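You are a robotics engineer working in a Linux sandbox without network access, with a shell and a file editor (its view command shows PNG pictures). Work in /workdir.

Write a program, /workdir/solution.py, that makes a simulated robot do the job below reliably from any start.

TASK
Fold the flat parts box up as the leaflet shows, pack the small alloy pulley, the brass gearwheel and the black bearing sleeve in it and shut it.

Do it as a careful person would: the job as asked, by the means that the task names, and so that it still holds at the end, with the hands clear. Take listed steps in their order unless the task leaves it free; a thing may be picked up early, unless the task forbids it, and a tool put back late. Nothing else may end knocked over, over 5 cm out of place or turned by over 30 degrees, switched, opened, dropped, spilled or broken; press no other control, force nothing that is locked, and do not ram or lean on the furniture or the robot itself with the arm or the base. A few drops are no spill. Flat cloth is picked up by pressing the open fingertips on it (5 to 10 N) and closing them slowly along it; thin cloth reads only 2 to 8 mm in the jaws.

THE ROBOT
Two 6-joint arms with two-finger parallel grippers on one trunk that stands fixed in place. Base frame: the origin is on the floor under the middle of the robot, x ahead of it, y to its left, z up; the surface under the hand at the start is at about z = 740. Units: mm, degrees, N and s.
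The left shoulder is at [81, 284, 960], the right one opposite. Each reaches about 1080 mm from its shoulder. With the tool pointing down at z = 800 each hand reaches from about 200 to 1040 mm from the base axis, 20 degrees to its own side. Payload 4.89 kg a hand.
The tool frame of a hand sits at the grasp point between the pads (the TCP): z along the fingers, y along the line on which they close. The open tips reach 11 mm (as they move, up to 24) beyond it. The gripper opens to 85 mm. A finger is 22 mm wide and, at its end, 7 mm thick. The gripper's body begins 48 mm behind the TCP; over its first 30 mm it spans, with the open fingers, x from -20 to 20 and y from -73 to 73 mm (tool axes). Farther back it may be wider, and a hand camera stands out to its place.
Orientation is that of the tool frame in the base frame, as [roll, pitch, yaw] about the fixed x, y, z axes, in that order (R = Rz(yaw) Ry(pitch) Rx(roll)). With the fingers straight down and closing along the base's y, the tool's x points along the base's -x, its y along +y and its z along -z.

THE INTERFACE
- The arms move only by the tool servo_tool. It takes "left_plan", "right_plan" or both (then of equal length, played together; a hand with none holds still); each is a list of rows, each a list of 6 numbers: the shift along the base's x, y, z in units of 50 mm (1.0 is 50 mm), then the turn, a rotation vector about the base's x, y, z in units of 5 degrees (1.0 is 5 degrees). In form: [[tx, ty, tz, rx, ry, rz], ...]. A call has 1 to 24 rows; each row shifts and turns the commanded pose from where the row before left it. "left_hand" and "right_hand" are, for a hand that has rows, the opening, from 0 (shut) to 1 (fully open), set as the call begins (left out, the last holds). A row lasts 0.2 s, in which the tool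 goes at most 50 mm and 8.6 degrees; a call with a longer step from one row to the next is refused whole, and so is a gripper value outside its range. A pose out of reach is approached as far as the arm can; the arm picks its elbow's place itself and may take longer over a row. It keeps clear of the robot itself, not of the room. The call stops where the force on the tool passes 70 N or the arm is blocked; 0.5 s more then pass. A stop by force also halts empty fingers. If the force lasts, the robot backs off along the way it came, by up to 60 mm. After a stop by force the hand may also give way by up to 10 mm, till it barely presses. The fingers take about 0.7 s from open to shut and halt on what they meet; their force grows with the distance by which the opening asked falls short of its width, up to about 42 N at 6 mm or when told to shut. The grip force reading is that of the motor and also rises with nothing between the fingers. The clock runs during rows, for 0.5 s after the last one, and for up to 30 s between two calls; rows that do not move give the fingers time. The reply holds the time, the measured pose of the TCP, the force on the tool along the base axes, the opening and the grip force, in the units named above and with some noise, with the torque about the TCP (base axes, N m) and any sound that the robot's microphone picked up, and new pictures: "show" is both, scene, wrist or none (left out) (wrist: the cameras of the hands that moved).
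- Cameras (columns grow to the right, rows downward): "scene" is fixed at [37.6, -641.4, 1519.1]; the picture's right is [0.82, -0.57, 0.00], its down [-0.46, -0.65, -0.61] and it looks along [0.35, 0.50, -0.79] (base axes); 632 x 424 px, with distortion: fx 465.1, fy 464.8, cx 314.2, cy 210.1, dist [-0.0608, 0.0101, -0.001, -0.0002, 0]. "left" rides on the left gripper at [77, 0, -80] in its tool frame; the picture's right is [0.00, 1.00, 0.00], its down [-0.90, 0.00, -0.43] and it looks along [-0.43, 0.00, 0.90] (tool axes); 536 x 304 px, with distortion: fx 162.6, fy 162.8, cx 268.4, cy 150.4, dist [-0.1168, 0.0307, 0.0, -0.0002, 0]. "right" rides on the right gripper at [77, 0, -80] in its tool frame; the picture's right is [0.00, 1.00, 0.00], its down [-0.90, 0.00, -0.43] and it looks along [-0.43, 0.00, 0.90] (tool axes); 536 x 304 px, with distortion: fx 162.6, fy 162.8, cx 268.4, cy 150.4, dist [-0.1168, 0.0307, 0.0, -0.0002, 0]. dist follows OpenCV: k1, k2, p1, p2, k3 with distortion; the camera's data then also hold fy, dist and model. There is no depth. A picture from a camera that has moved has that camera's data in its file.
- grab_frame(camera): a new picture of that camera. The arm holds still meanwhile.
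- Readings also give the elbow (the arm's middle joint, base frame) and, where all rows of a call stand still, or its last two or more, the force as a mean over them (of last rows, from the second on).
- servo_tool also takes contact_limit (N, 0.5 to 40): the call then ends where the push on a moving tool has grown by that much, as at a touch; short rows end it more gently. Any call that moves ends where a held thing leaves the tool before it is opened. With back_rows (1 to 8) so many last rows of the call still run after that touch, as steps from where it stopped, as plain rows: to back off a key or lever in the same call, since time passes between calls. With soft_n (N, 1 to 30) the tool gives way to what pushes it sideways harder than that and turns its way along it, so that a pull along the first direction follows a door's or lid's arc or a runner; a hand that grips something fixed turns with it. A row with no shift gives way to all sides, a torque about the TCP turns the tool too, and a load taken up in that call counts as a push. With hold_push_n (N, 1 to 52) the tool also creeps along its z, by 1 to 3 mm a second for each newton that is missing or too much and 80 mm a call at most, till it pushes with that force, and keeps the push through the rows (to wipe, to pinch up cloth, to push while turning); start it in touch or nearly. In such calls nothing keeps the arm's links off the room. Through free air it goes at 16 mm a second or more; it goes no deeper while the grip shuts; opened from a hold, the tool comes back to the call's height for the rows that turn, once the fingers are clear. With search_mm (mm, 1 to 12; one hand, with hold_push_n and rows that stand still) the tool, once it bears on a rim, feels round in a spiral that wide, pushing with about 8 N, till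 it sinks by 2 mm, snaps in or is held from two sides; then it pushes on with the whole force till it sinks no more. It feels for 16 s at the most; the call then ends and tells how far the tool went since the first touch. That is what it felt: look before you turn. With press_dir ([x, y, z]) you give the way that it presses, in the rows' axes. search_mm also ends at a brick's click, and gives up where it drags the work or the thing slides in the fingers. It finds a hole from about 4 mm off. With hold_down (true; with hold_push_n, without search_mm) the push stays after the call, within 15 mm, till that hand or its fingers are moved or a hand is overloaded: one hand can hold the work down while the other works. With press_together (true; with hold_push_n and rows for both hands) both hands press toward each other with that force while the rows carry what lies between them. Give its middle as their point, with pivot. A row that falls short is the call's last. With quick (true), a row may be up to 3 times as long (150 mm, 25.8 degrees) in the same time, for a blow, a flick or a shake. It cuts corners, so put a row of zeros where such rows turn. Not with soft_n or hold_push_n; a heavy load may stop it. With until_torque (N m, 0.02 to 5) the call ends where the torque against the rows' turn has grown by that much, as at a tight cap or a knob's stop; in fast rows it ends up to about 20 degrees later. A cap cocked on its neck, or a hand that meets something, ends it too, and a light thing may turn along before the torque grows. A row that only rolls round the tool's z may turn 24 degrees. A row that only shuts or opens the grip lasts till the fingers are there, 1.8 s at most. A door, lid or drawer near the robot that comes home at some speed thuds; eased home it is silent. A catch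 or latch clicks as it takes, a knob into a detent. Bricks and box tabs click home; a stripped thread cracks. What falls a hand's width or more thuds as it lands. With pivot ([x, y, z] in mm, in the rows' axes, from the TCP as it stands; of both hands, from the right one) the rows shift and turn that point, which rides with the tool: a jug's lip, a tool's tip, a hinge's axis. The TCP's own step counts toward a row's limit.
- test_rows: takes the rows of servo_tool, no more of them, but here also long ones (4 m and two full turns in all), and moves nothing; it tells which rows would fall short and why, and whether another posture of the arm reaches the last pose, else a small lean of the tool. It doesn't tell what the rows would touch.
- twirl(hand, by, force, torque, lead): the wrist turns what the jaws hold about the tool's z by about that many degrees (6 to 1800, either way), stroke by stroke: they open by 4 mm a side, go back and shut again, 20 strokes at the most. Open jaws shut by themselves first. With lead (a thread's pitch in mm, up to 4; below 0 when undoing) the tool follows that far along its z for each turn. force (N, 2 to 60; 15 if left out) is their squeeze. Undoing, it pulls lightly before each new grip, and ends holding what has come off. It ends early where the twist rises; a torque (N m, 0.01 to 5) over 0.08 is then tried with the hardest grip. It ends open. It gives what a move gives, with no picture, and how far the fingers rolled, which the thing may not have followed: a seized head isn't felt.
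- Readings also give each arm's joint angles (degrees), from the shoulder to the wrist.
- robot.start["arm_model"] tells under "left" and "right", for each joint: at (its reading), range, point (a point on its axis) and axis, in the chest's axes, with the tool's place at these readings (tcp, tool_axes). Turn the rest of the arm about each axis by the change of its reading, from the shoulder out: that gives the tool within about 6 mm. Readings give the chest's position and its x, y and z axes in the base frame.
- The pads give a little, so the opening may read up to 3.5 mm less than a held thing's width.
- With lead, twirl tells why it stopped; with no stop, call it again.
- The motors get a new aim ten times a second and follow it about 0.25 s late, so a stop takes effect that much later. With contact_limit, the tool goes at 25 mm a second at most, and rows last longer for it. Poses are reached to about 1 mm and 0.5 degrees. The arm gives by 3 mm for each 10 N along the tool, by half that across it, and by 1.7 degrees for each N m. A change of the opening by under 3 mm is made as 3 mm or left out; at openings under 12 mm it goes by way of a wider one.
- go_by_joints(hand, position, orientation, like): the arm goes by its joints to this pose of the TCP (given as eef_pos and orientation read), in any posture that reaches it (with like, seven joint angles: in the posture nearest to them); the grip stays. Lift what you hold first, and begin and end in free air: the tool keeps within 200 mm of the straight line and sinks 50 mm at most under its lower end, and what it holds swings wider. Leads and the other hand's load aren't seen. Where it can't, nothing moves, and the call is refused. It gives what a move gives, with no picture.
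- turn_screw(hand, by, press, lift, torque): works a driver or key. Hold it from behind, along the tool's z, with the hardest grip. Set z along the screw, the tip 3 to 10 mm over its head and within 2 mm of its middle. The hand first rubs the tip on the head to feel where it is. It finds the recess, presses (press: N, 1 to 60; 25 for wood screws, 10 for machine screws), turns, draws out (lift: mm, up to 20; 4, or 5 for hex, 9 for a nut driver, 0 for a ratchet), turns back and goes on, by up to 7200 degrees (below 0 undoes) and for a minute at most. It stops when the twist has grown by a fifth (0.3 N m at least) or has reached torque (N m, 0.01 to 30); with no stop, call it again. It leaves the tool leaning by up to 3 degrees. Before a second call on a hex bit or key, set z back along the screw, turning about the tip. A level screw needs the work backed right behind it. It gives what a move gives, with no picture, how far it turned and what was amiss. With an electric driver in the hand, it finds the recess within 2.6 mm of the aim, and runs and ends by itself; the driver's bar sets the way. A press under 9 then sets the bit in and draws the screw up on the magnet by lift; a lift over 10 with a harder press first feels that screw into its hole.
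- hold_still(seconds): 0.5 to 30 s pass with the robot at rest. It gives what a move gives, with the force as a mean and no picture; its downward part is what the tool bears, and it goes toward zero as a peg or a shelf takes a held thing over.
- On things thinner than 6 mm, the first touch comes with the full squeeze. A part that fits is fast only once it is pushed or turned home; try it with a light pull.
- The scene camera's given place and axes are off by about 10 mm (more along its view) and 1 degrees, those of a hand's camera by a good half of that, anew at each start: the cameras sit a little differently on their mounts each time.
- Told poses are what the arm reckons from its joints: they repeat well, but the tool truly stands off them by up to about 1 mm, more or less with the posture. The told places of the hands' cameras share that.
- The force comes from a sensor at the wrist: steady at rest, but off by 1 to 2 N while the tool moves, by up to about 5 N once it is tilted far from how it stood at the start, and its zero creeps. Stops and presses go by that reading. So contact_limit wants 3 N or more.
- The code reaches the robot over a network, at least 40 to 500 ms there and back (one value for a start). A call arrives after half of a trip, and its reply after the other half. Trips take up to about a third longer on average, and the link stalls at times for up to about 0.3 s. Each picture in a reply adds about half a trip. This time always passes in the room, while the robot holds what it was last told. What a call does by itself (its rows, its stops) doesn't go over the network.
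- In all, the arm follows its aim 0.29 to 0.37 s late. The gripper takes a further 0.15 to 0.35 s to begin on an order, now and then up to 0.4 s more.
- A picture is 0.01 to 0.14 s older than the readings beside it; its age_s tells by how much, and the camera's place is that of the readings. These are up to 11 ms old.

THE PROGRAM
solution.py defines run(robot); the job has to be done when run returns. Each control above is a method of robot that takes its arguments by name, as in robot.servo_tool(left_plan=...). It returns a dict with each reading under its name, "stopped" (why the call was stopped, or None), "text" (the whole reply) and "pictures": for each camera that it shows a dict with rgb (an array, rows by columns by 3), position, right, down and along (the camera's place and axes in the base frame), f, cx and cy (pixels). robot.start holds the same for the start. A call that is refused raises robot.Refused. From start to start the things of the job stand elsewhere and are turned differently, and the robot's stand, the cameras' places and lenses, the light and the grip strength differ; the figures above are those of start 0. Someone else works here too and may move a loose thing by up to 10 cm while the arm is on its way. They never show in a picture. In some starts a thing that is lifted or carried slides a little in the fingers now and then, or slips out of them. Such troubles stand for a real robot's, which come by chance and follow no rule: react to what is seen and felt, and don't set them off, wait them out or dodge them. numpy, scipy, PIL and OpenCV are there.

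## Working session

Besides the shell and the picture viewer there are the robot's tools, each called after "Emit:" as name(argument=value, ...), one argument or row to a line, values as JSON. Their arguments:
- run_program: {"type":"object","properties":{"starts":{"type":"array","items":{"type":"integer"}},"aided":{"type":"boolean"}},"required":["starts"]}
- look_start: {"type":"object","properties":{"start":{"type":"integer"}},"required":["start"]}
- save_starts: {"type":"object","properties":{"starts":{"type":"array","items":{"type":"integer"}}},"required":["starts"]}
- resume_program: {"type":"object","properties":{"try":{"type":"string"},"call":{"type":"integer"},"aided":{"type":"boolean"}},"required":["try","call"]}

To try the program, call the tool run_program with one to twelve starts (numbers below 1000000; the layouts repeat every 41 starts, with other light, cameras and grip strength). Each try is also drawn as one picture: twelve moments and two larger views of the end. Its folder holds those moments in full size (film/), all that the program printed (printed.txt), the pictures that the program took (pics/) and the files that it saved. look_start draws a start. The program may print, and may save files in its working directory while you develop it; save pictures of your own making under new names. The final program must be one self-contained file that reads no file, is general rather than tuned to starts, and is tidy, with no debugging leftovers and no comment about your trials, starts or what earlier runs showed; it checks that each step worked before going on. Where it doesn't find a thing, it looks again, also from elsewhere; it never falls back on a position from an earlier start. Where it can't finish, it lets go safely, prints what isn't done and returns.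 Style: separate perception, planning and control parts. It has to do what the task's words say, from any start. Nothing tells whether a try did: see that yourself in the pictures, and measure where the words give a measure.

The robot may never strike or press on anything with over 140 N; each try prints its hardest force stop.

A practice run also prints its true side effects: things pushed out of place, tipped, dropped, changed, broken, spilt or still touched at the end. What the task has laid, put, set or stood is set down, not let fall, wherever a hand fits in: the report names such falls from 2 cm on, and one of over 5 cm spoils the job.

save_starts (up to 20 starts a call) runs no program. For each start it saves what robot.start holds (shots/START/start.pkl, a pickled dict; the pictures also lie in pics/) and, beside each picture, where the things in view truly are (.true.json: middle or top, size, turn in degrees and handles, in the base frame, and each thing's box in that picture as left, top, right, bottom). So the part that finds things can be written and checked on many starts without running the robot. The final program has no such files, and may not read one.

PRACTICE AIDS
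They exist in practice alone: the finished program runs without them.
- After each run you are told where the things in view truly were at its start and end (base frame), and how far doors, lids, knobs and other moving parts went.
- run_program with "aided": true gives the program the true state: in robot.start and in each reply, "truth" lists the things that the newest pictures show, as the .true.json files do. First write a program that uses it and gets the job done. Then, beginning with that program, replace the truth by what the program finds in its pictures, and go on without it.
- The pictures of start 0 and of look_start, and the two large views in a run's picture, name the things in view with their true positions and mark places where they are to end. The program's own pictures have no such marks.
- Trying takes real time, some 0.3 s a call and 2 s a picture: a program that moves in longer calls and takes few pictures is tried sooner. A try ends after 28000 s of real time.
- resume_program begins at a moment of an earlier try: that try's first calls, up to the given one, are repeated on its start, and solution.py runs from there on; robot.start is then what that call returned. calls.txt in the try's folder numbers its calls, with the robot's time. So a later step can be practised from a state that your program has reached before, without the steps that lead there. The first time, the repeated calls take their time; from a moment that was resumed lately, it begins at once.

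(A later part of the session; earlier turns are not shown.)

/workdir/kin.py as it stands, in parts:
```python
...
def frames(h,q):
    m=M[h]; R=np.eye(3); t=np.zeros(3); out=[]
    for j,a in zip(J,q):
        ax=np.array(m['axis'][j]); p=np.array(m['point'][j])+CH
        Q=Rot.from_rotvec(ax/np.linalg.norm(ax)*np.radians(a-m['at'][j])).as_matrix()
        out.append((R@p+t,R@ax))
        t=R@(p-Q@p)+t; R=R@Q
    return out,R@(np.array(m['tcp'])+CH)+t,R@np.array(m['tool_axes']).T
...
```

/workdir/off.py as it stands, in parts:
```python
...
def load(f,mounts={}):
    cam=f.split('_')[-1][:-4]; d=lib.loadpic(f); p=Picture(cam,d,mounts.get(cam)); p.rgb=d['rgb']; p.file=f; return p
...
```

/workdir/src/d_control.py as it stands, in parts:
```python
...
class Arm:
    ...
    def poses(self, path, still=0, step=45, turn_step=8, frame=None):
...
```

```bash
cd /workdir; cat src/e_job.py
```

```text
# ======================================================================================
# The job
# ======================================================================================

REST = {'left': (vec(500, 380, 260), tool(-X)), 'right': (vec(520, -600, 260), tool(-X))}
SURVEY = {
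    'right': [(vec(480, -150, 200), tool(-X)), (vec(470, -300, 200), tool(-Y)),
              (vec(470, -490, 200), tool(-Y)), (vec(480, -430, 200), tool(-X))],
    'left': [(vec(480, 0, 200), tool(-X)), (vec(450, -20, 200), tool(Y)), (vec(450, -200, 170), tool(Y))],
}


def rest(arm):
    """Raise the hand and take it aside."""
    position, axes = arm.command
    arm.shape(arm.opening)
    if position[2] < TABLE_Z + 190:
        arm.shift((TABLE_Z + 190 - position[2]) * Z)
    arm.move(REST[arm.name], frame=BASE)


def survey(cell):
    """Look the table over with both hands; find the blank and how the cameras truly sit."""
    pictures = []
    for arm, other in ((cell.right, cell.left), (cell.left, cell.right)):
        rest(other)
        for view in SURVEY[arm.name]:
            arm.shape(0).move(view, still=2, frame=BASE)
            pictures.append(cell.look(arm.name))
    rest(cell.left)
    rough = find_blank(pictures)
    if rough is None:
        return None
    fit = fit_box(pictures, rough, calibrate=True, reaches=(14, 8, 4, 2, 2))
    trace('survey', fit)
    if fit.agreement < 0.5:
        return None
    cell.box, cell.mounts = fit.box, fit.mounts
    return TableMap(pictures, fit.box)


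def slide_blank(cell, table, route):
    """Press a fingertip on each end of the blank and slide it along the route."""
    places = dict(zip((cell.left, cell.right), plan_slide_grips(table, [cell.box] + route)))
    for arm, (point, axes) in places.items():
        arm.shape(0).move((point + 150 * Z, axes), (point + 15 * Z, axes), still=3)
    if all(arm.touch_down() for arm in places):
        trace('touch', cell.left, cell.right)
        paths = {arm: [arm.command] * 5 for arm in places}
        stations = [cell.box] + route
        for here, there in zip(stations, stations[1:]):
            rows = 1 + int(max(np.linalg.norm(there.origin - here.origin) / 12, abs(there['yaw'] - here['yaw']) / 2))
            for arm, poses in paths.items():
                position, axes = arm.command
                end = (there.to_base(cell.box.from_base(position)), there.axes @ cell.box.axes.T @ axes)
                poses += between(poses[-1], end, rows)
        cell.play(paths, hold_push_n=12)
        trace('slid', cell.left, cell.right)
    cell.play({arm: arm.rise(120) for arm in places})
    for arm in places:
        arm.settle()


def lay_out_blank(cell):
    """Bring the blank to where there is room to fold it."""
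    for _ in range(7):
        table = survey(cell)
        if table is None:
            continue
        goal = plan_workplace(table)
        here, there = workplace_cost(table, [[cell.box[name] for name in POSE], goal])
        trace('workplace', goal, round(here, 1), round(there, 1), table)
        if here < there + 1.5:
            return
        slide_blank(cell, table, plan_slide(table, cell.box, goal))
    raise Trouble('the blank was not found, or could not be slid to a free place')


def relocate(cell, arm, views, folds=(), scan=None):
    """Look at the box from the views in turn till the model fits; update its pose and the folds."""
    pictures = []
    for view in views:
        arm.shape(arm.opening).move(view, still=2)
        pictures.append(cell.look(arm.name))
        guess = cell.box
        for name, angles in (scan or {}).items():
            guess = guess.but({name: scan_fold(pictures, guess, [name], angles)})
        fit = fit_box(pictures, guess, POSE + tuple(folds))
        trace('look', fit)
        if fit.agreement > 0.55 and fit.count > 60:
            cell.box = fit.box
            return True
    return False


def lift_edge(arm, flap, squeeze, top):
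    """Raise a flap from the table by its edge. Returns where that edge was felt, or None if it slipped."""
    axes, outside = lift_axes(flap), flap.length + 8

    def to(out, up, **options):
        arm.move((flap_point(flap, out, up), axes), **options)

    def felt():
        return arm.force() @ flap.outward

    arm.shape(85 if flap is not TUCK_FLAP else 70, flap.outward)
    to(outside, 80)
    to(outside, 6, still=3)
    arm.settle()
    to(outside, -2.2, step=3, still=3)
    floor = -2.2 + np.clip((arm.force()[2] - 1.2) / 3, -1.5, 3)
    trace('  table', arm)
    to(outside, floor)
    for out in (flap.length - 4, flap.length - 7):
        to(out, floor, step=2, still=3)
        if felt() > 4:
            break
    trace('  edge', arm)
    edge = (arm.tip() - flap.hinge) @ flap.outward
    held = felt() > 4
    if held:
        to(edge - squeeze / 2.9, floor, still=3)
        arm.move(*plan_edge_lift(flap, edge - squeeze / 2.9, floor, top), still=8)
        held = np.linalg.norm(arm.force()) > 4
        trace('  top', arm)
    to(flap.length + 9, flap.length - 6)
    return edge if held else None


def raise_flap(arm, flap, top=50):
    for squeeze in (18, 21, 24):
        edge = lift_edge(arm, flap, squeeze, top)
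        if edge is not None:
            return edge - flap.length
    raise Trouble(f'the {flap.name} could not be raised from the table')


def fold_over(cell, arm, flap, offset, top, seconds=5):
    """Fold a raised flap well past where it is to rest, and hold it there while the crease sets."""
    path = plan_fold_over(flap, offset, np.linspace(20, top, 15))
    start, axes = path[0]
    behind = start + flap.outward * 12
    arm.shape(0).move((behind + 40 * Z, axes), still=3)
    arm.move((behind, axes), *path, still=2)
    trace('  over', arm)
    cell.wait(seconds)
    back = plan_fold_over(flap, offset, np.linspace(top, 55, 6)[1:])
    arm.move(*back, (back[-1][0] + 55 * Z, axes))


def fold_flap(cell, arm, flap, views, wanted):
    """Fold a flap till it is seen to rest at the wanted angle or more."""
    offset, top = 0.0, flap.fold_to
    for _ in range(4):
        if cell.box[flap.name] < 20:
            offset = raise_flap(arm, flap)
        fold_over(cell, arm, flap, offset, top)
        cell.box = cell.box.but({flap.name: wanted + 4})
        if not relocate(cell, arm, views, [flap.name], {flap.name: np.arange(0, 121, 4)}):
            raise Trouble(f'the box was lost from sight while its {flap.name} was folded')
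        if cell.box[flap.name] >= wanted:
            return
        if cell.box[flap.name] > 40:
            top = min(172, top + 1.6 * (wanted + 3 - cell.box[flap.name]))
    if cell.box[flap.name] < wanted - 5:
        raise Trouble(f'the {flap.name} does not stay folded')


FRONT_VIEWS = [(vec(0, 120, 130), tool(Y)), (vec(0, 90, 180), tool(Y))]
BACK_VIEWS = [(vec(0, -340, 130), tool(-Y)), (vec(0, -370, 180), tool(-Y))]


def fold_sides(cell):
    """Leaflet step 2. The right hand pins the floor from here on."""
    for _ in range(4):
        laid_out = cell.box
        cell.right.hold_down(vec(0, -15, 0), tool(-Y, 35, -Y))
        trace('held', cell.right)
        cell.left.shape(0)
        if (relocate(cell, cell.left, FRONT_VIEWS) and np.linalg.norm(cell.box.origin - laid_out.origin) < 12
                and abs(cell.box['yaw'] - laid_out['yaw']) < 4):
            break
        let_go(cell.right)
        lay_out_blank(cell)
    else:
        raise Trouble('the blank does not stay where it is laid')
    for flap in SIDE_FLAPS:
        side = flap.name.split()[0]
        cell.box = cell.box.but({side + ' front ear': -32, side + ' back ear': -32})
        fold_flap(cell, cell.left, flap, FRONT_VIEWS, 87)


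def let_go(arm):
    """Lift a hand off what it pins."""
    arm.shift(30 * Z, step=10)
    arm.shift(130 * Z, still=2)
    arm.settle()


def swing_ear(cell, arm, plan, sx, start, top):
    path = plan(sx, np.linspace(start, top, 13))
    point, axes = path[0]
    point = point + (38 * sx * X if start == 0 else 0)
    arm.shape(0).move((point + 85 * Z, axes), (point, axes), *path, still=2)
    cell.wait(2.5)
    back = plan(sx, np.linspace(top, 65, 5)[1:])
    arm.move(*back, (back[-1][0] + 80 * Z, back[-1][1]))


def fold_ears(cell, arm, end, views):
    """Leaflet steps 3 and 6: swing the two ears at one end in."""
    plan, start, top = (plan_front_ear, 0, 144) if end == 'front' else (plan_back_ear, -55, 150)
    for sx in (1, -1):
        name = f'{SIDES[sx]} {end} ear'
        for _ in range(3):
            swing_ear(cell, arm, plan, sx, start, top)
            cell.box = cell.box.but({name: 85})
            if not relocate(cell, arm, views, [SIDES[sx] + ' side'], {name: np.arange(-35, 96, 10)}):
                raise Trouble(f'the box was lost from sight while its {name} was folded')
            if cell.box[name] > 50:
                break
        else:
            raise Trouble(f'the {name} does not stay folded')


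def turn_inner_wall_in(cell):
    """Leaflet step 4: raise the front wall, and bend the inner wall down over the ears."""
    arm = cell.left
    arm.shape(85).move((vec(0, 160, 120), tool(-X)))
    raise_flap(arm, INNER_FLAP, 62)
    arm.shape(0).move(RAISE_FRONT[0], still=3)
    arm.move(*RAISE_FRONT[1:], step=10, still=10)
    trace('  wall up', arm)
    for pose in BEND_INNER:
        arm.move(pose, step=8, still=2)
        trace('  bend', arm)
        if arm.force()[2] > 16:
            break
    cell.wait(3)
    arm.move(*LEAVE_INNER, step=20)


def lock_front_wall(cell):
    """Leaflet step 5: pinch the doubled wall and press its top till the tabs click into the floor."""
    arm = cell.left
    path = plan_stand_wall()
    arm.shape(85, Y).move(*path[:3], still=2)
    arm.settle()
    arm.move(*path[3:], still=2)
    for lean, height, opening in CLOSE_ON_WALL:
        arm.shape(opening, Y).move((vec(0, 89.3, height), tool(-X, lean, Y)), step=6, turn_step=4, still=2)
        trace('  close', arm)
    arm.shape(12).move((WALL_GRIP + 4 * Z, tool(-X)), (WALL_GRIP + 6 * Z, tool(-X, PALM_LEAN, X)),
                       turn_step=4, still=3)
    trace('  leaned', arm)
    heard = len(cell.sounds)
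    for _ in range(22):
        push = arm.force()[2]
        if push > 16 and arm.opening:
            arm.grip(8)
            arm.grip(0)
        elif push > (50 if ' '.join(cell.sounds[heard:]).count('click') > 1 else 60):
            break
        else:
            arm.shift(-np.clip((62 - push) / 4, 1, 3) * Z, still=3)
        trace('  press', arm)
    cell.wait(3)
    arm.shift(arm.force()[2] / 2.7 * Z, step=5, still=2)
    arm.grip(40)
    arm.shift(vec(30, 0, 90), still=2)
    arm.settle()


def fold_front(cell):
    """Leaflet steps 4 and 5."""
    turn_inner_wall_in(cell)
    for _ in range(3):
        lock_front_wall(cell)
        cell.box = cell.box.but({'front wall': 90, 'wall top': 86, 'inner wall': 94})
        cell.left.shape(0).move((vec(0, 120, 140), tool(-X)))
        seen = relocate(cell, cell.left, FRONT_VIEWS, ['front wall'], {'front wall': np.arange(30, 95, 4)})
        if seen and cell.box['front wall'] > 82:
            return
    raise Trouble('the inner wall did not click into the floor')


def fold_back_ears(cell):
    """Leaflet step 6. The left hand pins the floor."""
    let_go(cell.right)
    cell.right.move((vec(0, -300, 190), tool(-Y)))
    cell.left.hold_down(vec(0, 15, 0), tool(Y, 25, Y), 35)
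    views = [(vec(0, -190, 130), tool(-Y)), (vec(0, -230, 180), tool(-Y))]
    if not relocate(cell, cell.right, views):
        raise Trouble('the box was lost from sight')
    fold_ears(cell, cell.right, 'back', views)
    let_go(cell.left)
    rest(cell.left)


TOP_VIEWS = [(vec(-10, -60, 210), tool(-X)), (vec(0, -140, 230), tool(-Y))]


def fold_back_wall(cell):
    """Leaflet step 7: rock the tray back by its front wall, so that the table folds the back wall up."""
    arm, axes = cell.right, tool(-X)
    for _ in range(3):
        arm.shape(45).move((WALL_GRIP + 130 * Z, axes), (WALL_GRIP, axes), still=2)
        arm.settle()
        arm.grip(0)
        trace('  pinch', arm)
        if 6 < arm.gap() < 16:
            up = [rocked(WALL_GRIP, axes, a) for a in range(0, 91, 5)]
            if not arm.move(*[(point - 2 * Z, a) for point, a in up], still=2, carrying=True):
                trace('  tipped', arm)
                cell.wait(4)
                arm.move(*up[::-1], still=2, carrying=True)
        arm.grip(45)
        arm.shift(130 * Z)
        cell.box = cell.box.but({'back wall': 35})
        arm.shape(0)
        if not relocate(cell, arm, TOP_VIEWS, ['back wall'], {'back wall': np.arange(0, 61, 4)}):
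            raise Trouble('the box was lost from sight while its back wall was folded')
        if cell.box['back wall'] > 24:
            return
    raise Trouble('the back wall does not stay folded')


def fold_lid_flaps(cell):
    """Leaflet step 8: the left hand rocks the lid down onto the table, the right one folds its flaps."""
    left, right = cell.left, cell.right
    right.shape(0).move((vec(0, -420, 230), tool(-Y)))
    slope, point, axes = cell.box['back wall'], vec(0, -216, CARD), tool(Y, 26, Y)
    arc = [(rocked(point + 6 * Z, axes, -a)[0], axes) for a in np.linspace(slope + 8, 4, 9)]
    left.shape(0).move((vec(0, 60, 230), tool(Y)), (arc[0][0] + 100 * Z, axes), arc[0], still=2)
    left.move(*arc, step=10, still=2)
    left.bear_down(46)
    trace('held', left)
    cell.box = cell.box.but({'rock': slope})
    if not relocate(cell, right, BACK_VIEWS, ['rock']):
        raise Trouble('the box was lost from sight as its lid was pressed down')
    for flap in WING_FLAPS:
        fold_flap(cell, right, flap, BACK_VIEWS, 91)
    fold_flap(cell, right, TUCK_FLAP, BACK_VIEWS, 60)

    tuck = cell.box['tuck']
    grip, grip_axes = flap_point(TUCK_FLAP, 18 * cos(tuck), 18 * sin(tuck)), tool(-X, 90 - tuck, -Y)
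    right.shape(36).move((grip - 90 * grip_axes[:, 2], grip_axes), (grip, grip_axes), still=2)
    right.grip(0)
    trace('  tuck pinched', right)
    left.shift(25 * Z, step=8)
    left.move((vec(0, -170, 200), axes), (vec(0, 60, 260), tool(Y)), still=2)
    left.settle()
    rest(left)
    right.move(*[rocked(grip, grip_axes, -a) for a in [*np.linspace(0, slope + 14, 10), slope + 2]], step=10,
               still=2)
    trace('  righted', right)
    right.grip(36)
    right.shift(100 * Z)
    cell.box = cell.box.but({'rock': 0, 'back wall': slope})
    right.shape(0)
    if not relocate(cell, right, TOP_VIEWS, ['back wall'], {'back wall': np.arange(10, 61, 4)}):
        raise Trouble('the box was not set upright again')


def shut_lid(cell):
    """Leaflet step 9: the right hand swings the lid over while the left one guides the tuck in."""
    left, right = cell.left, cell.right
    start = cell.box['back wall'] - 10
    left.shape(0).move((vec(0, 200, 200), tool(-X)), (vec(0, 150, 140), tool(-X, 65, Y)), still=2)
    left.settle()
    right.shape(0).move((vec(0, -380, 220), tool(-X)), (vec(0, -400, 180), tool(-X, 75, -Y)),
                        (vec(0, -350, 90), tool(-X, 75, -Y)), plan_lid_push(start, 0), still=2)
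    right.settle()
    right.move(*[plan_lid_push(a, 0) for a in np.linspace(start, 90, 12)],
               *[plan_lid_push(90, a) for a in np.linspace(10, 66, 12)], still=2)
    trace('  lid 66', right)
    tuck = cell.box['tuck']
    point, axes = plan_tuck_push(66, tuck - 8, 33)
    left.move((point + vec(0, 25, 15), axes), (point, axes), still=2)
    steps = [(67, a, 33) for a in np.linspace(tuck, 104, 7)]
    steps += [(69, 104, 33), (71, 104, 33), (73, 103, 33), (75, 102, 30), (77, 100, 26), (79, 98, 20)]
    cell.play({left: left.poses([plan_tuck_push(*step) for step in steps], still=2),
               right: right.poses([plan_lid_push(90, step[0]) for step in steps])})
    trace('  tuck in', left, right)
    left.shift(vec(0, 40, 25))
    left.shift(vec(0, 60, 80))
    for lid in (84, 88, 91, 92, 93, 94):
        right.move(plan_lid_push(90, lid), step=5, still=3)
        trace('  lid', lid, right)
        if right.force()[2] > 5:
            break
    cell.wait(2)
    right.shift(15 * Z, step=5)
    right.shift(vec(0, -40, 150))
    cell.box = cell.box.but({'back wall': 89, 'lid': 92, 'tuck': 88})
    right.move((vec(0, -140, 230), tool(-X)))
    relocate(cell, right, [(vec(0, -170, 170), tool(-X))], ['lid'], {'lid': np.arange(40, 97, 4)})
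```

Emit:
resume_program(
  try="049_start0",
  call=145,
  aided=true,
)

```text
start 0: the program ran to its end; ended at 598 s after 115 calls; force stops 0; side effects: parts box flap is still touched; picture: runs/050_start0/film.png
truly, at the start (base frame, mm): flat parts box middle [458.0, -101.0, 741.0], turned 144.0 degrees; small alloy pulley middle [443.0, 273.0, 748.0], turned -92.0 degrees; flat parts box inside top [457.0, -103.0, 743.0], turned 144.0 degrees; brass gearwheel middle [571.0, 192.0, 748.0], turned -84.0 degrees; black bearing sleeve middle [306.0, 302.0, 748.0], turned -39.0 degrees; flat parts box left side middle [554.0, -171.0, 741.0], turned to 0.0 degrees (shut 90.0, open 0.0); flat parts box left front ear middle [620.0, -80.0, 741.0], turned to -0.0 degrees (shut 90.0, open 0.0); leaflet middle [772.0, -48.0, 873.0], turned -95.0 degrees; flat parts box front wall middle [525.0, -10.0, 741.0], turned to -0.0 degrees (shut 90.0, open 0.0); flat parts box wall top middle [542.0, 14.0, 741.0], turned to -0.0 degrees (shut 90.0, open 0.0); flat parts box left back ear middle [488.0, -262.0, 741.0], turned to 0.0 degrees (shut 90.0, open 0.0); flat parts box inner wall middle [559.0, 38.0, 741.0], turned to -0.0 degrees (shut 90.0, open 0.0); flat parts box back wall middle [392.0, -193.0, 741.0], turned to -0.0 degrees (shut 90.0, open 0.0); flat parts box right side middle [363.0, -32.0, 741.0], turned to 0.0 degrees (shut 90.0, open 0.0); flat parts box right front ear middle [429.0, 59.0, 741.0], turned to -0.0 degrees (shut 90.0, open 0.0); flat parts box right back ear middle [297.0, -123.0, 741.0], turned to 0.0 degrees (shut 90.0, open 0.0)
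truly, at the end (base frame, mm): flat parts box middle [430.0, 56.0, 741.0], turned -178.0 degrees; small alloy pulley middle [443.0, 273.0, 748.0], turned -92.0 degrees; flat parts box inside top [430.0, 54.0, 743.0], turned -178.0 degrees; brass gearwheel middle [571.0, 192.0, 748.0], turned -84.0 degrees; black bearing sleeve middle [306.0, 302.0, 748.0], turned -39.0 degrees; flat parts box lid flap middle [442.0, -220.0, 864.0], turned to 62.8 degrees (shut 90.0, open 0.0); flat parts box lid middle [439.0, -151.0, 800.0], turned to 12.2 degrees (shut 90.0, open 0.0); flat parts box left lid wing middle [523.0, -140.0, 819.0], turned to 96.6 degrees (shut 90.0, open 0.0); flat parts box right lid wing middle [354.0, -147.0, 820.0], turned to 96.1 degrees (shut 90.0, open 0.0); flat parts box back wall middle [435.0, -56.0, 750.0], turned to 18.6 degrees (shut 90.0, open 0.0); flat parts box left back ear middle [496.0, -27.0, 768.0], turned to 86.2 degrees (shut 90.0, open 0.0); flat parts box right back ear middle [372.0, -33.0, 768.0], turned to 84.1 degrees (shut 90.0, open 0.0); flat parts box left side middle [522.0, 59.0, 768.0], turned to 89.9 degrees (shut 90.0, open 0.0); flat parts box right side middle [339.0, 52.0, 768.0], turned to 89.9 degrees (shut 90.0, open 0.0); flat parts box wall top middle [427.0, 139.0, 794.0], turned to 93.4 degrees (shut 90.0, open 0.0); flat parts box inner wall middle [427.0, 135.0, 768.0], turned to 85.8 degrees (shut 90.0, open 0.0)
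truly, parts that move: flat parts box left side turns from 90 (shut) to 0 (open) degrees: 0 at the start, 0 to 153.5 on the way, 89.9 at the end; flat parts box left front ear turns from 90 (shut) to 0 (open) degrees: -0 at the start, -53.6 to 143 on the way, 89.6 at the end; flat parts box front wall turns from 90 (shut) to 0 (open) degrees: -0 at the start, -0.1 to 90.5 on the way, 89.5 at the end; flat parts box wall top turns from 90 (shut) to 0 (open) degrees: -0 at the start, -0.3 to 93.4 on the way, 93.4 at the end; flat parts box left back ear turns from 90 (shut) to 0 (open) degrees: 0 at the start, -53.6 to 152.1 on the way, 86.2 at the end; flat parts box inner wall turns from 90 (shut) to 0 (open) degrees: -0 at the start, -0 to 124.6 on the way, 85.8 at the end; flat parts box back wall turns from 90 (shut) to 0 (open) degrees: -0 at the start, -0 to 89.2 on the way, 18.6 at the end; flat parts box right side turns from 90 (shut) to 0 (open) degrees: 0 at the start, 0 to 157.4 on the way, 89.9 at the end
5 fw=86.6 wt=86.0 iw=94.0 bw=31.1 rock=30.7 nw=99.1 agree 0.98 n 85 
      TRUE bw=32 iw=98 lbe=86 ls=89 rbe=84 rlw=96 rs=89 wt=81 @442,-260,2
473   table r tip [ 140.  -265.    -0.2] F [-0.3 -0.4  4.3] op 85.5
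477   edge r tip [ 131.9 -265.4   -0.2] F [12.8  3.   0.5] op 85.5
483   top r tip [ 115.5 -265.4   33.8] F [9.4 0.3 5.1] op 85.5
490   over r tip [  60.3 -269.    12.8] F [2.2 1.2 3.9] op 0.0
500 look x=440.4 y=-246.6 yaw=2.0 nfe=85.0 nbe=85.0 ns=88.4 ffe=85.0 fbe=85.0 fs=88.5 fw=86.6 wt=86.0 iw=94.0 bw=31.1 rock=30.7 nw=99.1 fw=109.8 agree 0.96 n 52 
      TRUE bw=32 iw=98 lbe=86 llw=97 ls=89 rbe=84 rlw=96 rs=89 wt=81 @442,-260,2
502 look x=439.8 y=-246.8 yaw=2.2 nfe=85.0 nbe=85.0 ns=88.4 ffe=85.0 fbe=85.0 fs=88.5 fw=86.6 wt=86.0 iw=94.0 bw=31.1 rock=30.7 nw=99.1 fw=96.2 agree 0.88 n 116 
      TRUE bw=32 iw=98 lbe=86 llw=97 ls=89 rbe=84 rlw=96 rs=89 wt=81 @442,-260,2
510   table r tip [   0.3 -355.8   -0.4] F [-0.5  0.5  5.3] op 71.2
514   edge r tip [   0.2 -347.7    0.5] F [-0.4 -8.7  0.2] op 72.0
520   top r tip [   0.3 -332.5   32.7] F [-1.6 -8.2  4.1] op 72.0
528   over r tip [  -0.1 -294.5   32. ] F [ 1.1 -2.4  0.8] op 0.0
539 look x=439.2 y=-246.8 yaw=2.1 nfe=85.0 nbe=85.0 ns=88.4 ffe=85.0 fbe=85.0 fs=88.5 fw=86.6 wt=86.0 iw=94.0 bw=31.1 rock=30.7 nw=99.1 fw=96.2 tuck=64.3 agree 0.81 n 22 
      TRUE bw=32 iw=98 lbe=86 llw=97 ls=89 lf=67 rbe=84 rlw=96 rs=89 wt=81 @442,-260,2
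541 look x=440.8 y=-245.3 yaw=1.7 nfe=85.0 nbe=85.0 ns=88.4 ffe=85.0 fbe=85.0 fs=88.5 fw=86.6 wt=86.0 iw=94.0 bw=31.1 rock=30.7 nw=99.1 fw=96.2 tuck=63.2 agree 0.86 n 71 
      TRUE bw=32 iw=98 lbe=86 llw=97 ls=89 lf=67 rbe=84 rlw=96 rs=89 wt=81 @442,-260,2
548   tuck pinched r tip [  -0.6 -311.1   14.7] F [-0.4  0.   0.2] op 2.9
566   righted r tip [  -0.7 -267.4  136.3] F [-0.7  1.1 -0.2] op 2.9
572 look x=444.4 y=-249.7 yaw=1.9 nfe=85.0 nbe=85.0 ns=88.4 ffe=85.0 fbe=85.0 fs=88.5 fw=86.6 wt=86.0 iw=94.0 bw=32.2 nw=99.1 fw=96.2 tuck=63.2 agree 0.87 n 152 
      TRUE bw=34 iw=98 lbe=86 llw=97 ls=89 lf=63 rbe=85 rlw=96 rs=89 wt=81 @444,-248,2
592   lid 66 r tip [  0.   21.8 105.6] F [0.2 0.6 0.8] op 0.0
   TEXT ['the left forearm leant on something, up to 77 N', 'hardest press of base, trunk or arm so far: 76 N', 'stops so far: 1', 'stopped in row 13 (left hand): the arm was blocked (forearm on something outside); the commanded pose is n
TROUBLE stopped in row 13 (left hand): the arm was blocked (forearm on something outside); the commanded pose is now the measured one
```

View /workdir/runs/050_start0/film.png

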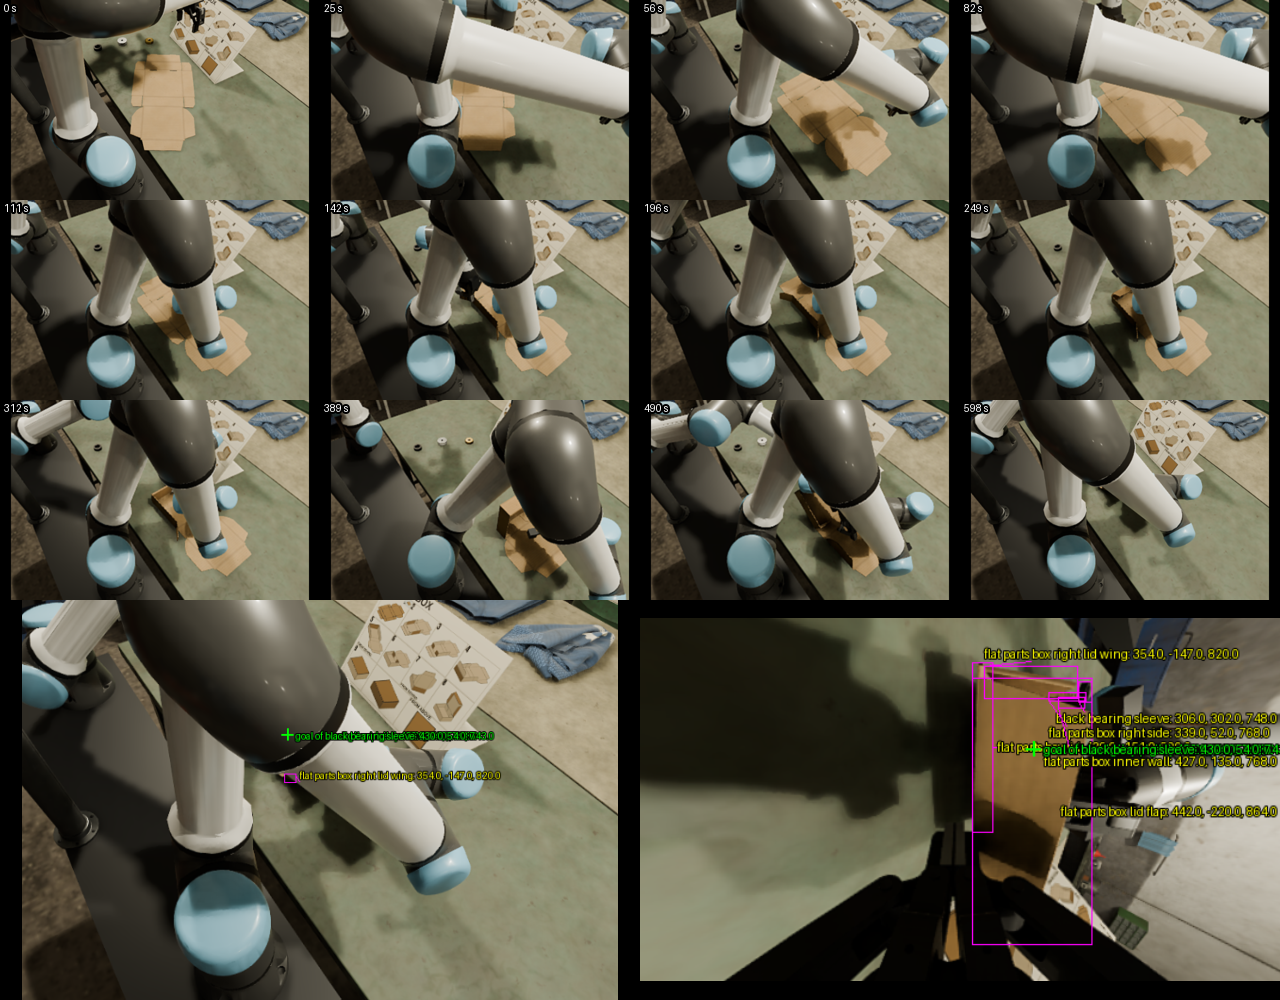

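```bash
cd /workdir; cut -c1-250 runs/050_start0/printed.txt | head -50; cat chk.py; cat kin.py
```

```text
342 look x=444.1 y=-247.0 yaw=2.1 nfe=85.0 nbe=-32.0 ns=88.4 ffe=85.0 fbe=-32.0 fs=84.5 fw=86.6 wt=86.0 iw=94.0 agree 0.70 n 117 
      TRUE fw=90 iw=95 lbe=-25 lfe=90 ls=89 rbe=-35 rfe=90 rs=89 wt=84 @445,-249,2
355 look x=445.2 y=-247.2 yaw=1.9 nfe=85.0 nbe=-32.0 ns=88.4 ffe=85.0 fbe=85.0 fs=88.5 fw=86.6 wt=86.0 iw=94.0 agree 0.90 n 142 
      TRUE fw=90 iw=95 lbe=87 lfe=90 ls=89 rbe=-35 rfe=90 rs=89 wt=84 @445,-249,2
367 look x=445.5 y=-247.3 yaw=1.9 nfe=85.0 nbe=85.0 ns=88.4 ffe=85.0 fbe=85.0 fs=88.5 fw=86.6 wt=86.0 iw=94.0 agree 0.92 n 131 
      TRUE fw=90 iw=95 lbe=87 lfe=90 ls=89 rbe=84 rfe=90 rs=90 wt=84 @445,-249,2
384   pinch r tip [ 0.7 83.7 23. ] F [-0.2 -0.3  0.1] op 9.6
389   tipped r tip [   0.3 -110.9  171.3] F [-0.7 -1.4  3.6] op 9.6
405 look x=443.1 y=-247.9 yaw=1.8 nfe=85.0 nbe=85.0 ns=88.4 ffe=85.0 fbe=85.0 fs=88.5 fw=86.6 wt=86.0 iw=94.0 bw=31.1 agree 0.78 n 187 
      TRUE bw=33 iw=98 lbe=86 ls=89 lid=-1 rbe=85 rs=90 wt=81 @442,-246,2
431 held l tip [  -0.4 -215.3    7. ] F [-1.1  0.9 44.6] op 0.0
434 look x=441.8 y=-246.4 yaw=1.8 nfe=85.0 nbe=85.0 ns=88.4 ffe=85.0 fbe=85.0 fs=88.5 fw=86.6 wt=86.0 iw=94.0 bw=31.1 rock=30.7 agree 1.00 n 97 
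      TRUE bw=32 iw=98 lbe=86 ls=89 rbe=84 rs=90 wt=81 @442,-260,2
440   table r tip [-140.5 -265.2   -0.4] F [-1.2  1.5  5.8] op 85.5
444   edge r tip [-131.2 -265.3   -0.3] F [-11.5  -1.    2.2] op 85.3
450   top r tip [-115.8 -265.3   32.6] F [-14.3   1.    8.4] op 85.5
457   over r tip [ -59.4 -269.5   13. ] F [-1.5  0.8  3.8] op 0.0
467 look x=440.8 y=-246.6 yaw=2.1 nfe=85.0 nbe=85.0 ns=88.4 ffe=85.0 fbe=85.0 fs=88.5 fw=86.6 wt=86.0 iw=94.0 bw=31.1 rock=30.7 nw=99.1 agree 0.98 n 85 
      TRUE bw=32 iw=98 lbe=86 ls=89 rbe=84 rlw=96 rs=89 wt=81 @442,-260,2
473   table r tip [ 140.  -265.    -0.2] F [-0.3 -0.4  4.3] op 85.5
477   edge r tip [ 131.9 -265.4   -0.2] F [12.8  3.   0.5] op 85.5
483   top r tip [ 115.5 -265.4   33.8] F [9.4 0.3 5.1] op 85.5
490   over r tip [  60.3 -269.    12.8] F [2.2 1.2 3.9] op 0.0
500 look x=440.4 y=-246.6 yaw=2.0 nfe=85.0 nbe=85.0 ns=88.4 ffe=85.0 fbe=85.0 fs=88.5 fw=86.6 wt=86.0 iw=94.0 bw=31.1 rock=30.7 nw=99.1 fw=109.8 agree 0.96 n 52 
      TRUE bw=32 iw=98 lbe=86 llw=97 ls=89 rbe=84 rlw=96 rs=89 wt=81 @442,-260,2
502 look x=439.8 y=-246.8 yaw=2.2 nfe=85.0 nbe=85.0 ns=88.4 ffe=85.0 fbe=85.0 fs=88.5 fw=86.6 wt=86.0 iw=94.0 bw=31.1 rock=30.7 nw=99.1 fw=96.2 agree 0.88 n 116 
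      TRUE bw=32 iw=98 lbe=86 llw=97 ls=89 rbe=84 rlw=96 rs=89 wt=81 @442,-260,2
510   table r tip [   0.3 -355.8   -0.4] F [-0.5  0.5  5.3] op 71.2
514   edge r tip [   0.2 -347.7    0.5] F [-0.4 -8.7  0.2] op 72.0
520   top r tip [   0.3 -332.5   32.7] F [-1.6 -8.2  4.1] op 72.0
528   over r tip [  -0.1 -294.5   32. ] F [ 1.1 -2.4  0.8] op 0.0
539 look x=439.2 y=-246.8 yaw=2.1 nfe=85.0 nbe=85.0 ns=88.4 ffe=85.0 fbe=85.0 fs=88.5 fw=86.6 wt=86.0 iw=94.0 bw=31.1 rock=30.7 nw=99.1 fw=96.2 tuck=64.3 agree 0.81 n 22 
      TRUE bw=32 iw=98 lbe=86 llw=97 ls=89 lf=67 rbe=84 rlw=96 rs=89 wt=81 @442,-260,2
541 look x=440.8 y=-245.3 yaw=1.7 nfe=85.0 nbe=85.0 ns=88.4 ffe=85.0 fbe=85.0 fs=88.5 fw=86.6 wt=86.0 iw=94.0 bw=31.1 rock=30.7 nw=99.1 fw=96.2 tuck=63.2 agree 0.86 n 71 
      TRUE bw=32 iw=98 lbe=86 llw=97 ls=89 lf=67 rbe=84 rlw=96 rs=89 wt=81 @442,-260,2
548   tuck pinched r tip [  -0.6 -311.1   14.7] F [-0.4  0.   0.2] op 2.9
566   righted r tip [  -0.7 -267.4  136.3] F [-0.7  1.1 -0.2] op 2.9
572 look x=444.4 y=-249.7 yaw=1.9 nfe=85.0 nbe=85.0 ns=88.4 ffe=85.0 fbe=85.0 fs=88.5 fw=86.6 wt=86.0 iw=94.0 bw=32.2 nw=99.1 fw=96.2 tuck=63.2 agree 0.87 n 152 
      TRUE bw=34 iw=98 lbe=86 llw=97 ls=89 lf=63 rbe=85 rlw=96 rs=89 wt=81 @444,-248,2
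592   lid 66 r tip [  0.   21.8 105.6] F [0.2 0.6 0.8] op 0.0
   TEXT ['the left forearm leant on something, up to 77 N', 'hardest press of base, trunk or arm so far: 76 N', 'stops so far: 1', 'stopped in row 13 (left hand): the arm was blocked (forearm on something outside); the commanded pose is n
TROUBLE stopped in row 13 (left hand): the arm was blocked (forearm on something outside); the commanded pose is now the measured one
"""chk.py RUN [dx dy dyaw]: least clearances per time slice for the logged commands, with the work moved"""
import sys,glob,pickle,numpy as np,kin
from scipy.spatial.transform import Rotation as Rot
P=[]
for r in sys.argv[1].split(','): P+=pickle.load(open(glob.glob('/workdir/runs/%s*'%r)[0]+'/poses.pkl','rb'))
dx,dy,da=map(float,sys.argv[2:5]) if len(sys.argv)>4 else (0,0,0)
T=Rot.from_euler('z',da,degrees=True).as_matrix(); q={'left':None,'right':None}; last=None; rows={}
for k,(t,b,arms) in enumerate(P):
    if k%2: continue
    o=np.array([b[0],b[1],740]); C={}; v={}
    for h,((p,R),op) in zip(q,arms):
        if t>95 and np.linalg.norm(p[:2]-o[:2])<600 and p[2]<985: p=o+T@(p-o)+[dx,dy,0]; R=T@R
        qq,ok=kin.ik(h,p,R,q[h]); q[h]=qq if ok else q[h]; C[h]=kin.caps(h,qq,op)
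        v[h[0]+'rng']=(kin.inrange(h,qq) if ok else -99,''); v[h[0]+'self']=(kin.gap({'w1':C[h]['w1']},{'base':C[h]['base']})[0]-40,'')
    g=kin.gap(C['left'],C['right']); v['arms']=(g[0],g[1]+'/'+g[2])
    v['low']=min((min(c[0][2],c[1][2])-c[2]-740,h[0]+n) for h in C for n,c in C[h].items() if n not in('f1','f2','base'))
    for n,x in v.items():
        if x[0]<{'arms':22,'low':15}.get(n,12): rows.setdefault((int(t),n),[]).append(x)
print('; '.join('t%d %s %.0f %s'%(t,n,*min(x)) for (t,n),x in sorted(rows.items())))
import numpy as np, lib
from scipy.spatial.transform import Rotation as Rot
M=lib.start(1)['arm_model']; CH=np.array([0,0,960.])
J=[0,1,3,4,5,6]
def frames(h,q):
    m=M[h]; R=np.eye(3); t=np.zeros(3); out=[]
    for j,a in zip(J,q):
        ax=np.array(m['axis'][j]); p=np.array(m['point'][j])+CH
        Q=Rot.from_rotvec(ax/np.linalg.norm(ax)*np.radians(a-m['at'][j])).as_matrix()
        out.append((R@p+t,R@ax))
        t=R@(p-Q@p)+t; R=R@Q
    return out,R@(np.array(m['tcp'])+CH)+t,R@np.array(m['tool_axes']).T
def home(h): return np.array([M[h]['at'][j] for j in J])
def ik(h,p,R,q=None):
    q=home(h) if q is None else np.array(q,float)
    for i in range(200):
        f,a,Q=frames(h,q); e=np.r_[(p-a)/300,Rot.from_matrix(R@Q.T).as_rotvec()]
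        if np.linalg.norm(e)<1e-4: return q,True
        Jm=np.array([np.r_[np.cross(ax,a-o)/300,ax] for o,ax in f]).T
        d=np.linalg.solve(Jm.T@Jm+1e-4*np.eye(6),Jm.T@e); d*=min(1,0.2/np.abs(d).max()); q=q+np.degrees(d)
    return q,False
def inrange(h,q): return min(min(a-M[h]['range'][j][0],M[h]['range'][j][1]-a) for j,a in zip(J,q))
def caps(h,q,op=0):
    f,p,R=frames(h,q); P=[o for o,a in f]; x,y,z=R.T
    side=(P[1]-P[0]); side/=np.linalg.norm(side)
    up_end=P[2]+side*((P[1]-P[2])@side)
    wc=p-z*242; u=(wc-P[4])/np.linalg.norm(wc-P[4])
    w=45+op*0.2
    return {'base':(P[0]-[0,0,160],P[0],65),'shoulder':(P[0],P[1]+side*10,62),'upper':(P[1],up_end,52),'elbow':(up_end+side*10,P[2],62),'fore':(P[2],P[3],43),
      'w1':(P[3],P[4]+side*12,43),'w2':(P[4],wc+u*12,43),'w3':(wc-z*12,p-z*142,42),'palm':(p-z*142,p-z*85,42),
      'link':(p-z*60-y*(w-15),p-z*60+y*(w-15),22),'f1':(p-z*45+y*(op/2+8),p+y*(op/2+3)+z*10,11),'f2':(p-z*45-y*(op/2+8),p-y*(op/2+3)+z*10,11),'cam':(p-z*90+x*77-y*8,p-z*90+x*77+y*8,26)}
def seg(a,b,c,d):
    t=np.linspace(0,1,25)[:,None]; P=a+(b-a)*t; v=d-c; s=np.clip((P-c)@v/(v@v+1e-9),0,1)[:,None]
    return np.linalg.norm(P-c-s*v,axis=1).min()
def gap(A,B):
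    return min((seg(np.array(a[0]),a[1],np.array(b[0]),b[1])-a[2]-b[2],m,n) for m,a in A.items() for n,b in B.items())
def selfgap(A):
    return gap({k:A[k] for k in('palm','link','cam','w3','f1','f2')},{k:A[k] for k in('base','shoulder','upper','elbow','fore')})
```

```bash
cd /workdir; python3 chk.py 050; tail -8 runs/050_start0/calls.txt | cut -c1-200; cat exp/h1.py; ls runs/050_start0/film; python3 - <<'E'
import pickle,numpy as np,kin
np.set_printoptions(precision=0,suppress=True,linewidth=200)
P=pickle.load(open('runs/050_start0/poses.pkl','rb'))
q=None
for t,b,arms in P:
    (p,R),op=arms[0]
    qq,ok=kin.ik('left',p,R,q); q=qq
    if t>591:
        f,_,_=kin.frames('left',q); print(round(t),p,q,[o for o,a in f][2:])
E
```

```text
t434 rrng 12 ; t436 rrng 7 ; t438 rrng 7 ; t440 rrng 7 ; t441 rrng 8 ; t443 rrng 9 ; t445 rrng 9 ; t451 rrng 9 ; t453 rrng 9 ; t474 arms 22 w2/w1; t476 arms 22 w2/w1
253 573.6 s hold_still
254 578.6 s servo_tool
255 584.2 s servo_tool
256 585.5 s servo_tool
257 591.1 s servo_tool
258 592.2 s servo_tool
259 593.9 s servo_tool
260 597.9 s servo_tool
def main(w,L,R):
    w.o=A(457,-269,740); w.R=rot(Z,15); s=120
    a2=lambda l,k=3,s=120: (A(0,-86.6+s*S(l)-k*C(l),54.5+s*C(l)+k*S(l)),lean(-75+l*0.4))
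    def tk(l,t,r=33,k=3): return A(0,-86.6+163.1*S(l)+r*S(l+t)-k*C(l+t),54.5+163.1*C(l)+r*C(l+t)+k*S(l+t))
    R.set(lean(-53),0,0); L.set(lean(65),0,0); L.tare(); R.tare()
    def both(seq,still=2):
        w.play({R:[R.pose(*a2(l)) for l,t,r in seq]+[R.pose(*a2(seq[-1][0]))]*still,L:[L.pose(tk(*q)) for q in seq]})
        R.rp('R'); L.rp('L'); w.ang(str(seq[-1]),('left',))
    R.go(a2(58),a2(62),a2(66),still=2)
    L.go(tk(66,68)+A(0,25,15),tk(66,68)+A(0,6,4),still=2); w.ang('near',('left',))
    both([(67,t,33) for t in (70,76,82,88,94,100,104)])
    both([(69,104,33),(71,104,33),(73,103,33),(75,102,30),(77,100,26),(79,98,20)])
    w.wait(0.5)
    L.by((0,40,25)); L.by((0,60,80)); R.rp('free'); w.ang('free',('left',))
    for l in (84,88,91,93):
        R.go(a2(l),step=5,still=3); R.rp(l); w.ang(l,('left',))
    w.wait(3)
    R.by((0,0,15),step=5,still=3); w.ang('rel',('left',)); R.by((0,-40,150)); w.wait(10); w.ang('end',('left','right'))
00_0s.png
01_25s.png
02_56s.png
03_82s.png
04_111s.png
05_142s.png
06_196s.png
07_249s.png
08_312s.png
09_389s.png
10_490s.png
11_598s.png
592 [ 440. -111.  871.] [ 24.  41. 122. 206.  35.  49.] [array([ 312.,  300., 1280.]), array([417., 254., 905.]), array([365., 138., 905.]), array([435.,  18., 931.])]
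592 [ 441. -136.  856.] [ 27.  45. 118. 209.  37.  52.] [array([ 324.,  280., 1262.]), array([428., 228., 887.]), array([371., 115., 887.]), array([436.,  -7., 916.])]
592 [ 441. -136.  856.] [ 27.  45. 118. 209.  37.  52.] [array([ 324.,  280., 1262.]), array([428., 228., 887.]), array([371., 115., 887.]), array([436.,  -7., 916.])]
592 [ 441. -136.  856.] [ 27.  45. 118. 209.  37.  52.] [array([ 324.,  280., 1262.]), array([428., 228., 887.]), array([371., 115., 887.]), array([436.,  -7., 916.])]
594 [ 441. -137.  849.] [ 27.  46. 118. 209.  37.  52.] [array([ 329.,  276., 1256.]), array([428., 227., 880.]), array([371., 113., 880.]), array([436.,  -9., 909.])]
594 [ 441. -140.  846.] [ 27.  46. 117. 210.  38.  53.] [array([ 331.,  274., 1253.]), array([429., 224., 877.]), array([371., 111., 876.]), array([436., -11., 906.])]
594 [ 441. -143.  843.] [ 27.  47. 117. 210.  38.  53.] [array([ 333.,  271., 1250.]), array([430., 221., 873.]), array([372., 108., 873.]), array([436., -14., 903.])]
594 [ 441. -146.  841.] [ 28.  47. 116. 210.  38.  53.] [array([ 334.,  269., 1247.]), array([431., 218., 871.]), array([373., 105., 871.]), array([437., -17., 901.])]
594 [ 441. -149.  839.] [ 28.  48. 116. 211.  38.  54.] [array([ 336.,  266., 1245.]), array([433., 214., 868.]), array([373., 102., 868.]), array([437., -20., 899.])]
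594 [ 441. -153.  837.] [ 28.  48. 115. 211.  38.  54.] [array([ 336.,  263., 1242.]), array([434., 211., 866.]), array([374.,  99., 866.]), array([437., -24., 897.])]
594 [ 441. -156.  836.] [ 29.  49. 115. 211.  39.  54.] [array([ 337.,  261., 1240.]), array([436., 207., 865.]), array([375.,  95., 865.]), array([437., -28., 896.])]
594 [ 441. -155.  831.] [ 29.  49. 115. 211.  39.  54.] [array([ 340.,  259., 1236.]), array([435., 208., 859.]), array([374.,  96., 859.]), array([437., -27., 891.])]
594 [ 441. -155.  825.] [ 28.  50. 114. 212.  39.  54.] [array([ 344.,  258., 1232.]), array([435., 209., 854.]), array([374.,  97., 854.]), array([437., -26., 885.])]
594 [ 441. -153.  820.] [ 28.  51. 114. 213.  39.  54.] [array([ 347.,  257., 1228.]), array([434., 210., 848.]), array([374.,  98., 848.]), array([437., -25., 880.])]
594 [ 441. -152.  817.] [ 28.  51. 114. 213.  38.  54.] [array([ 349.,  257., 1226.]), array([434., 211., 846.]), array([374.,  99., 846.]), array([437., -24., 877.])]
594 [ 441. -151.  815.] [ 28.  51. 114. 213.  38.  54.] [array([ 350.,  257., 1225.]), array([434., 212., 845.]), array([374., 100., 845.]), array([437., -23., 876.])]
594 [ 441. -150.  816.] [ 28.  51. 115. 213.  38.  54.] [array([ 349.,  258., 1225.]), array([433., 213., 845.]), array([373., 101., 845.]), array([437., -22., 876.])]
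594 [ 441. -150.  816.] [ 28.  51. 115. 213.  38.  54.] [array([ 349.,  258., 1225.]), array([433., 213., 845.]), array([373., 101., 845.]), array([437., -22., 876.])]
594 [ 441. -150.  816.] [ 28.  51. 115. 213.  38.  54.] [array([ 349.,  258., 1225.]), array([433., 213., 845.]), array([373., 101., 845.]), array([437., -22., 876.])]
```

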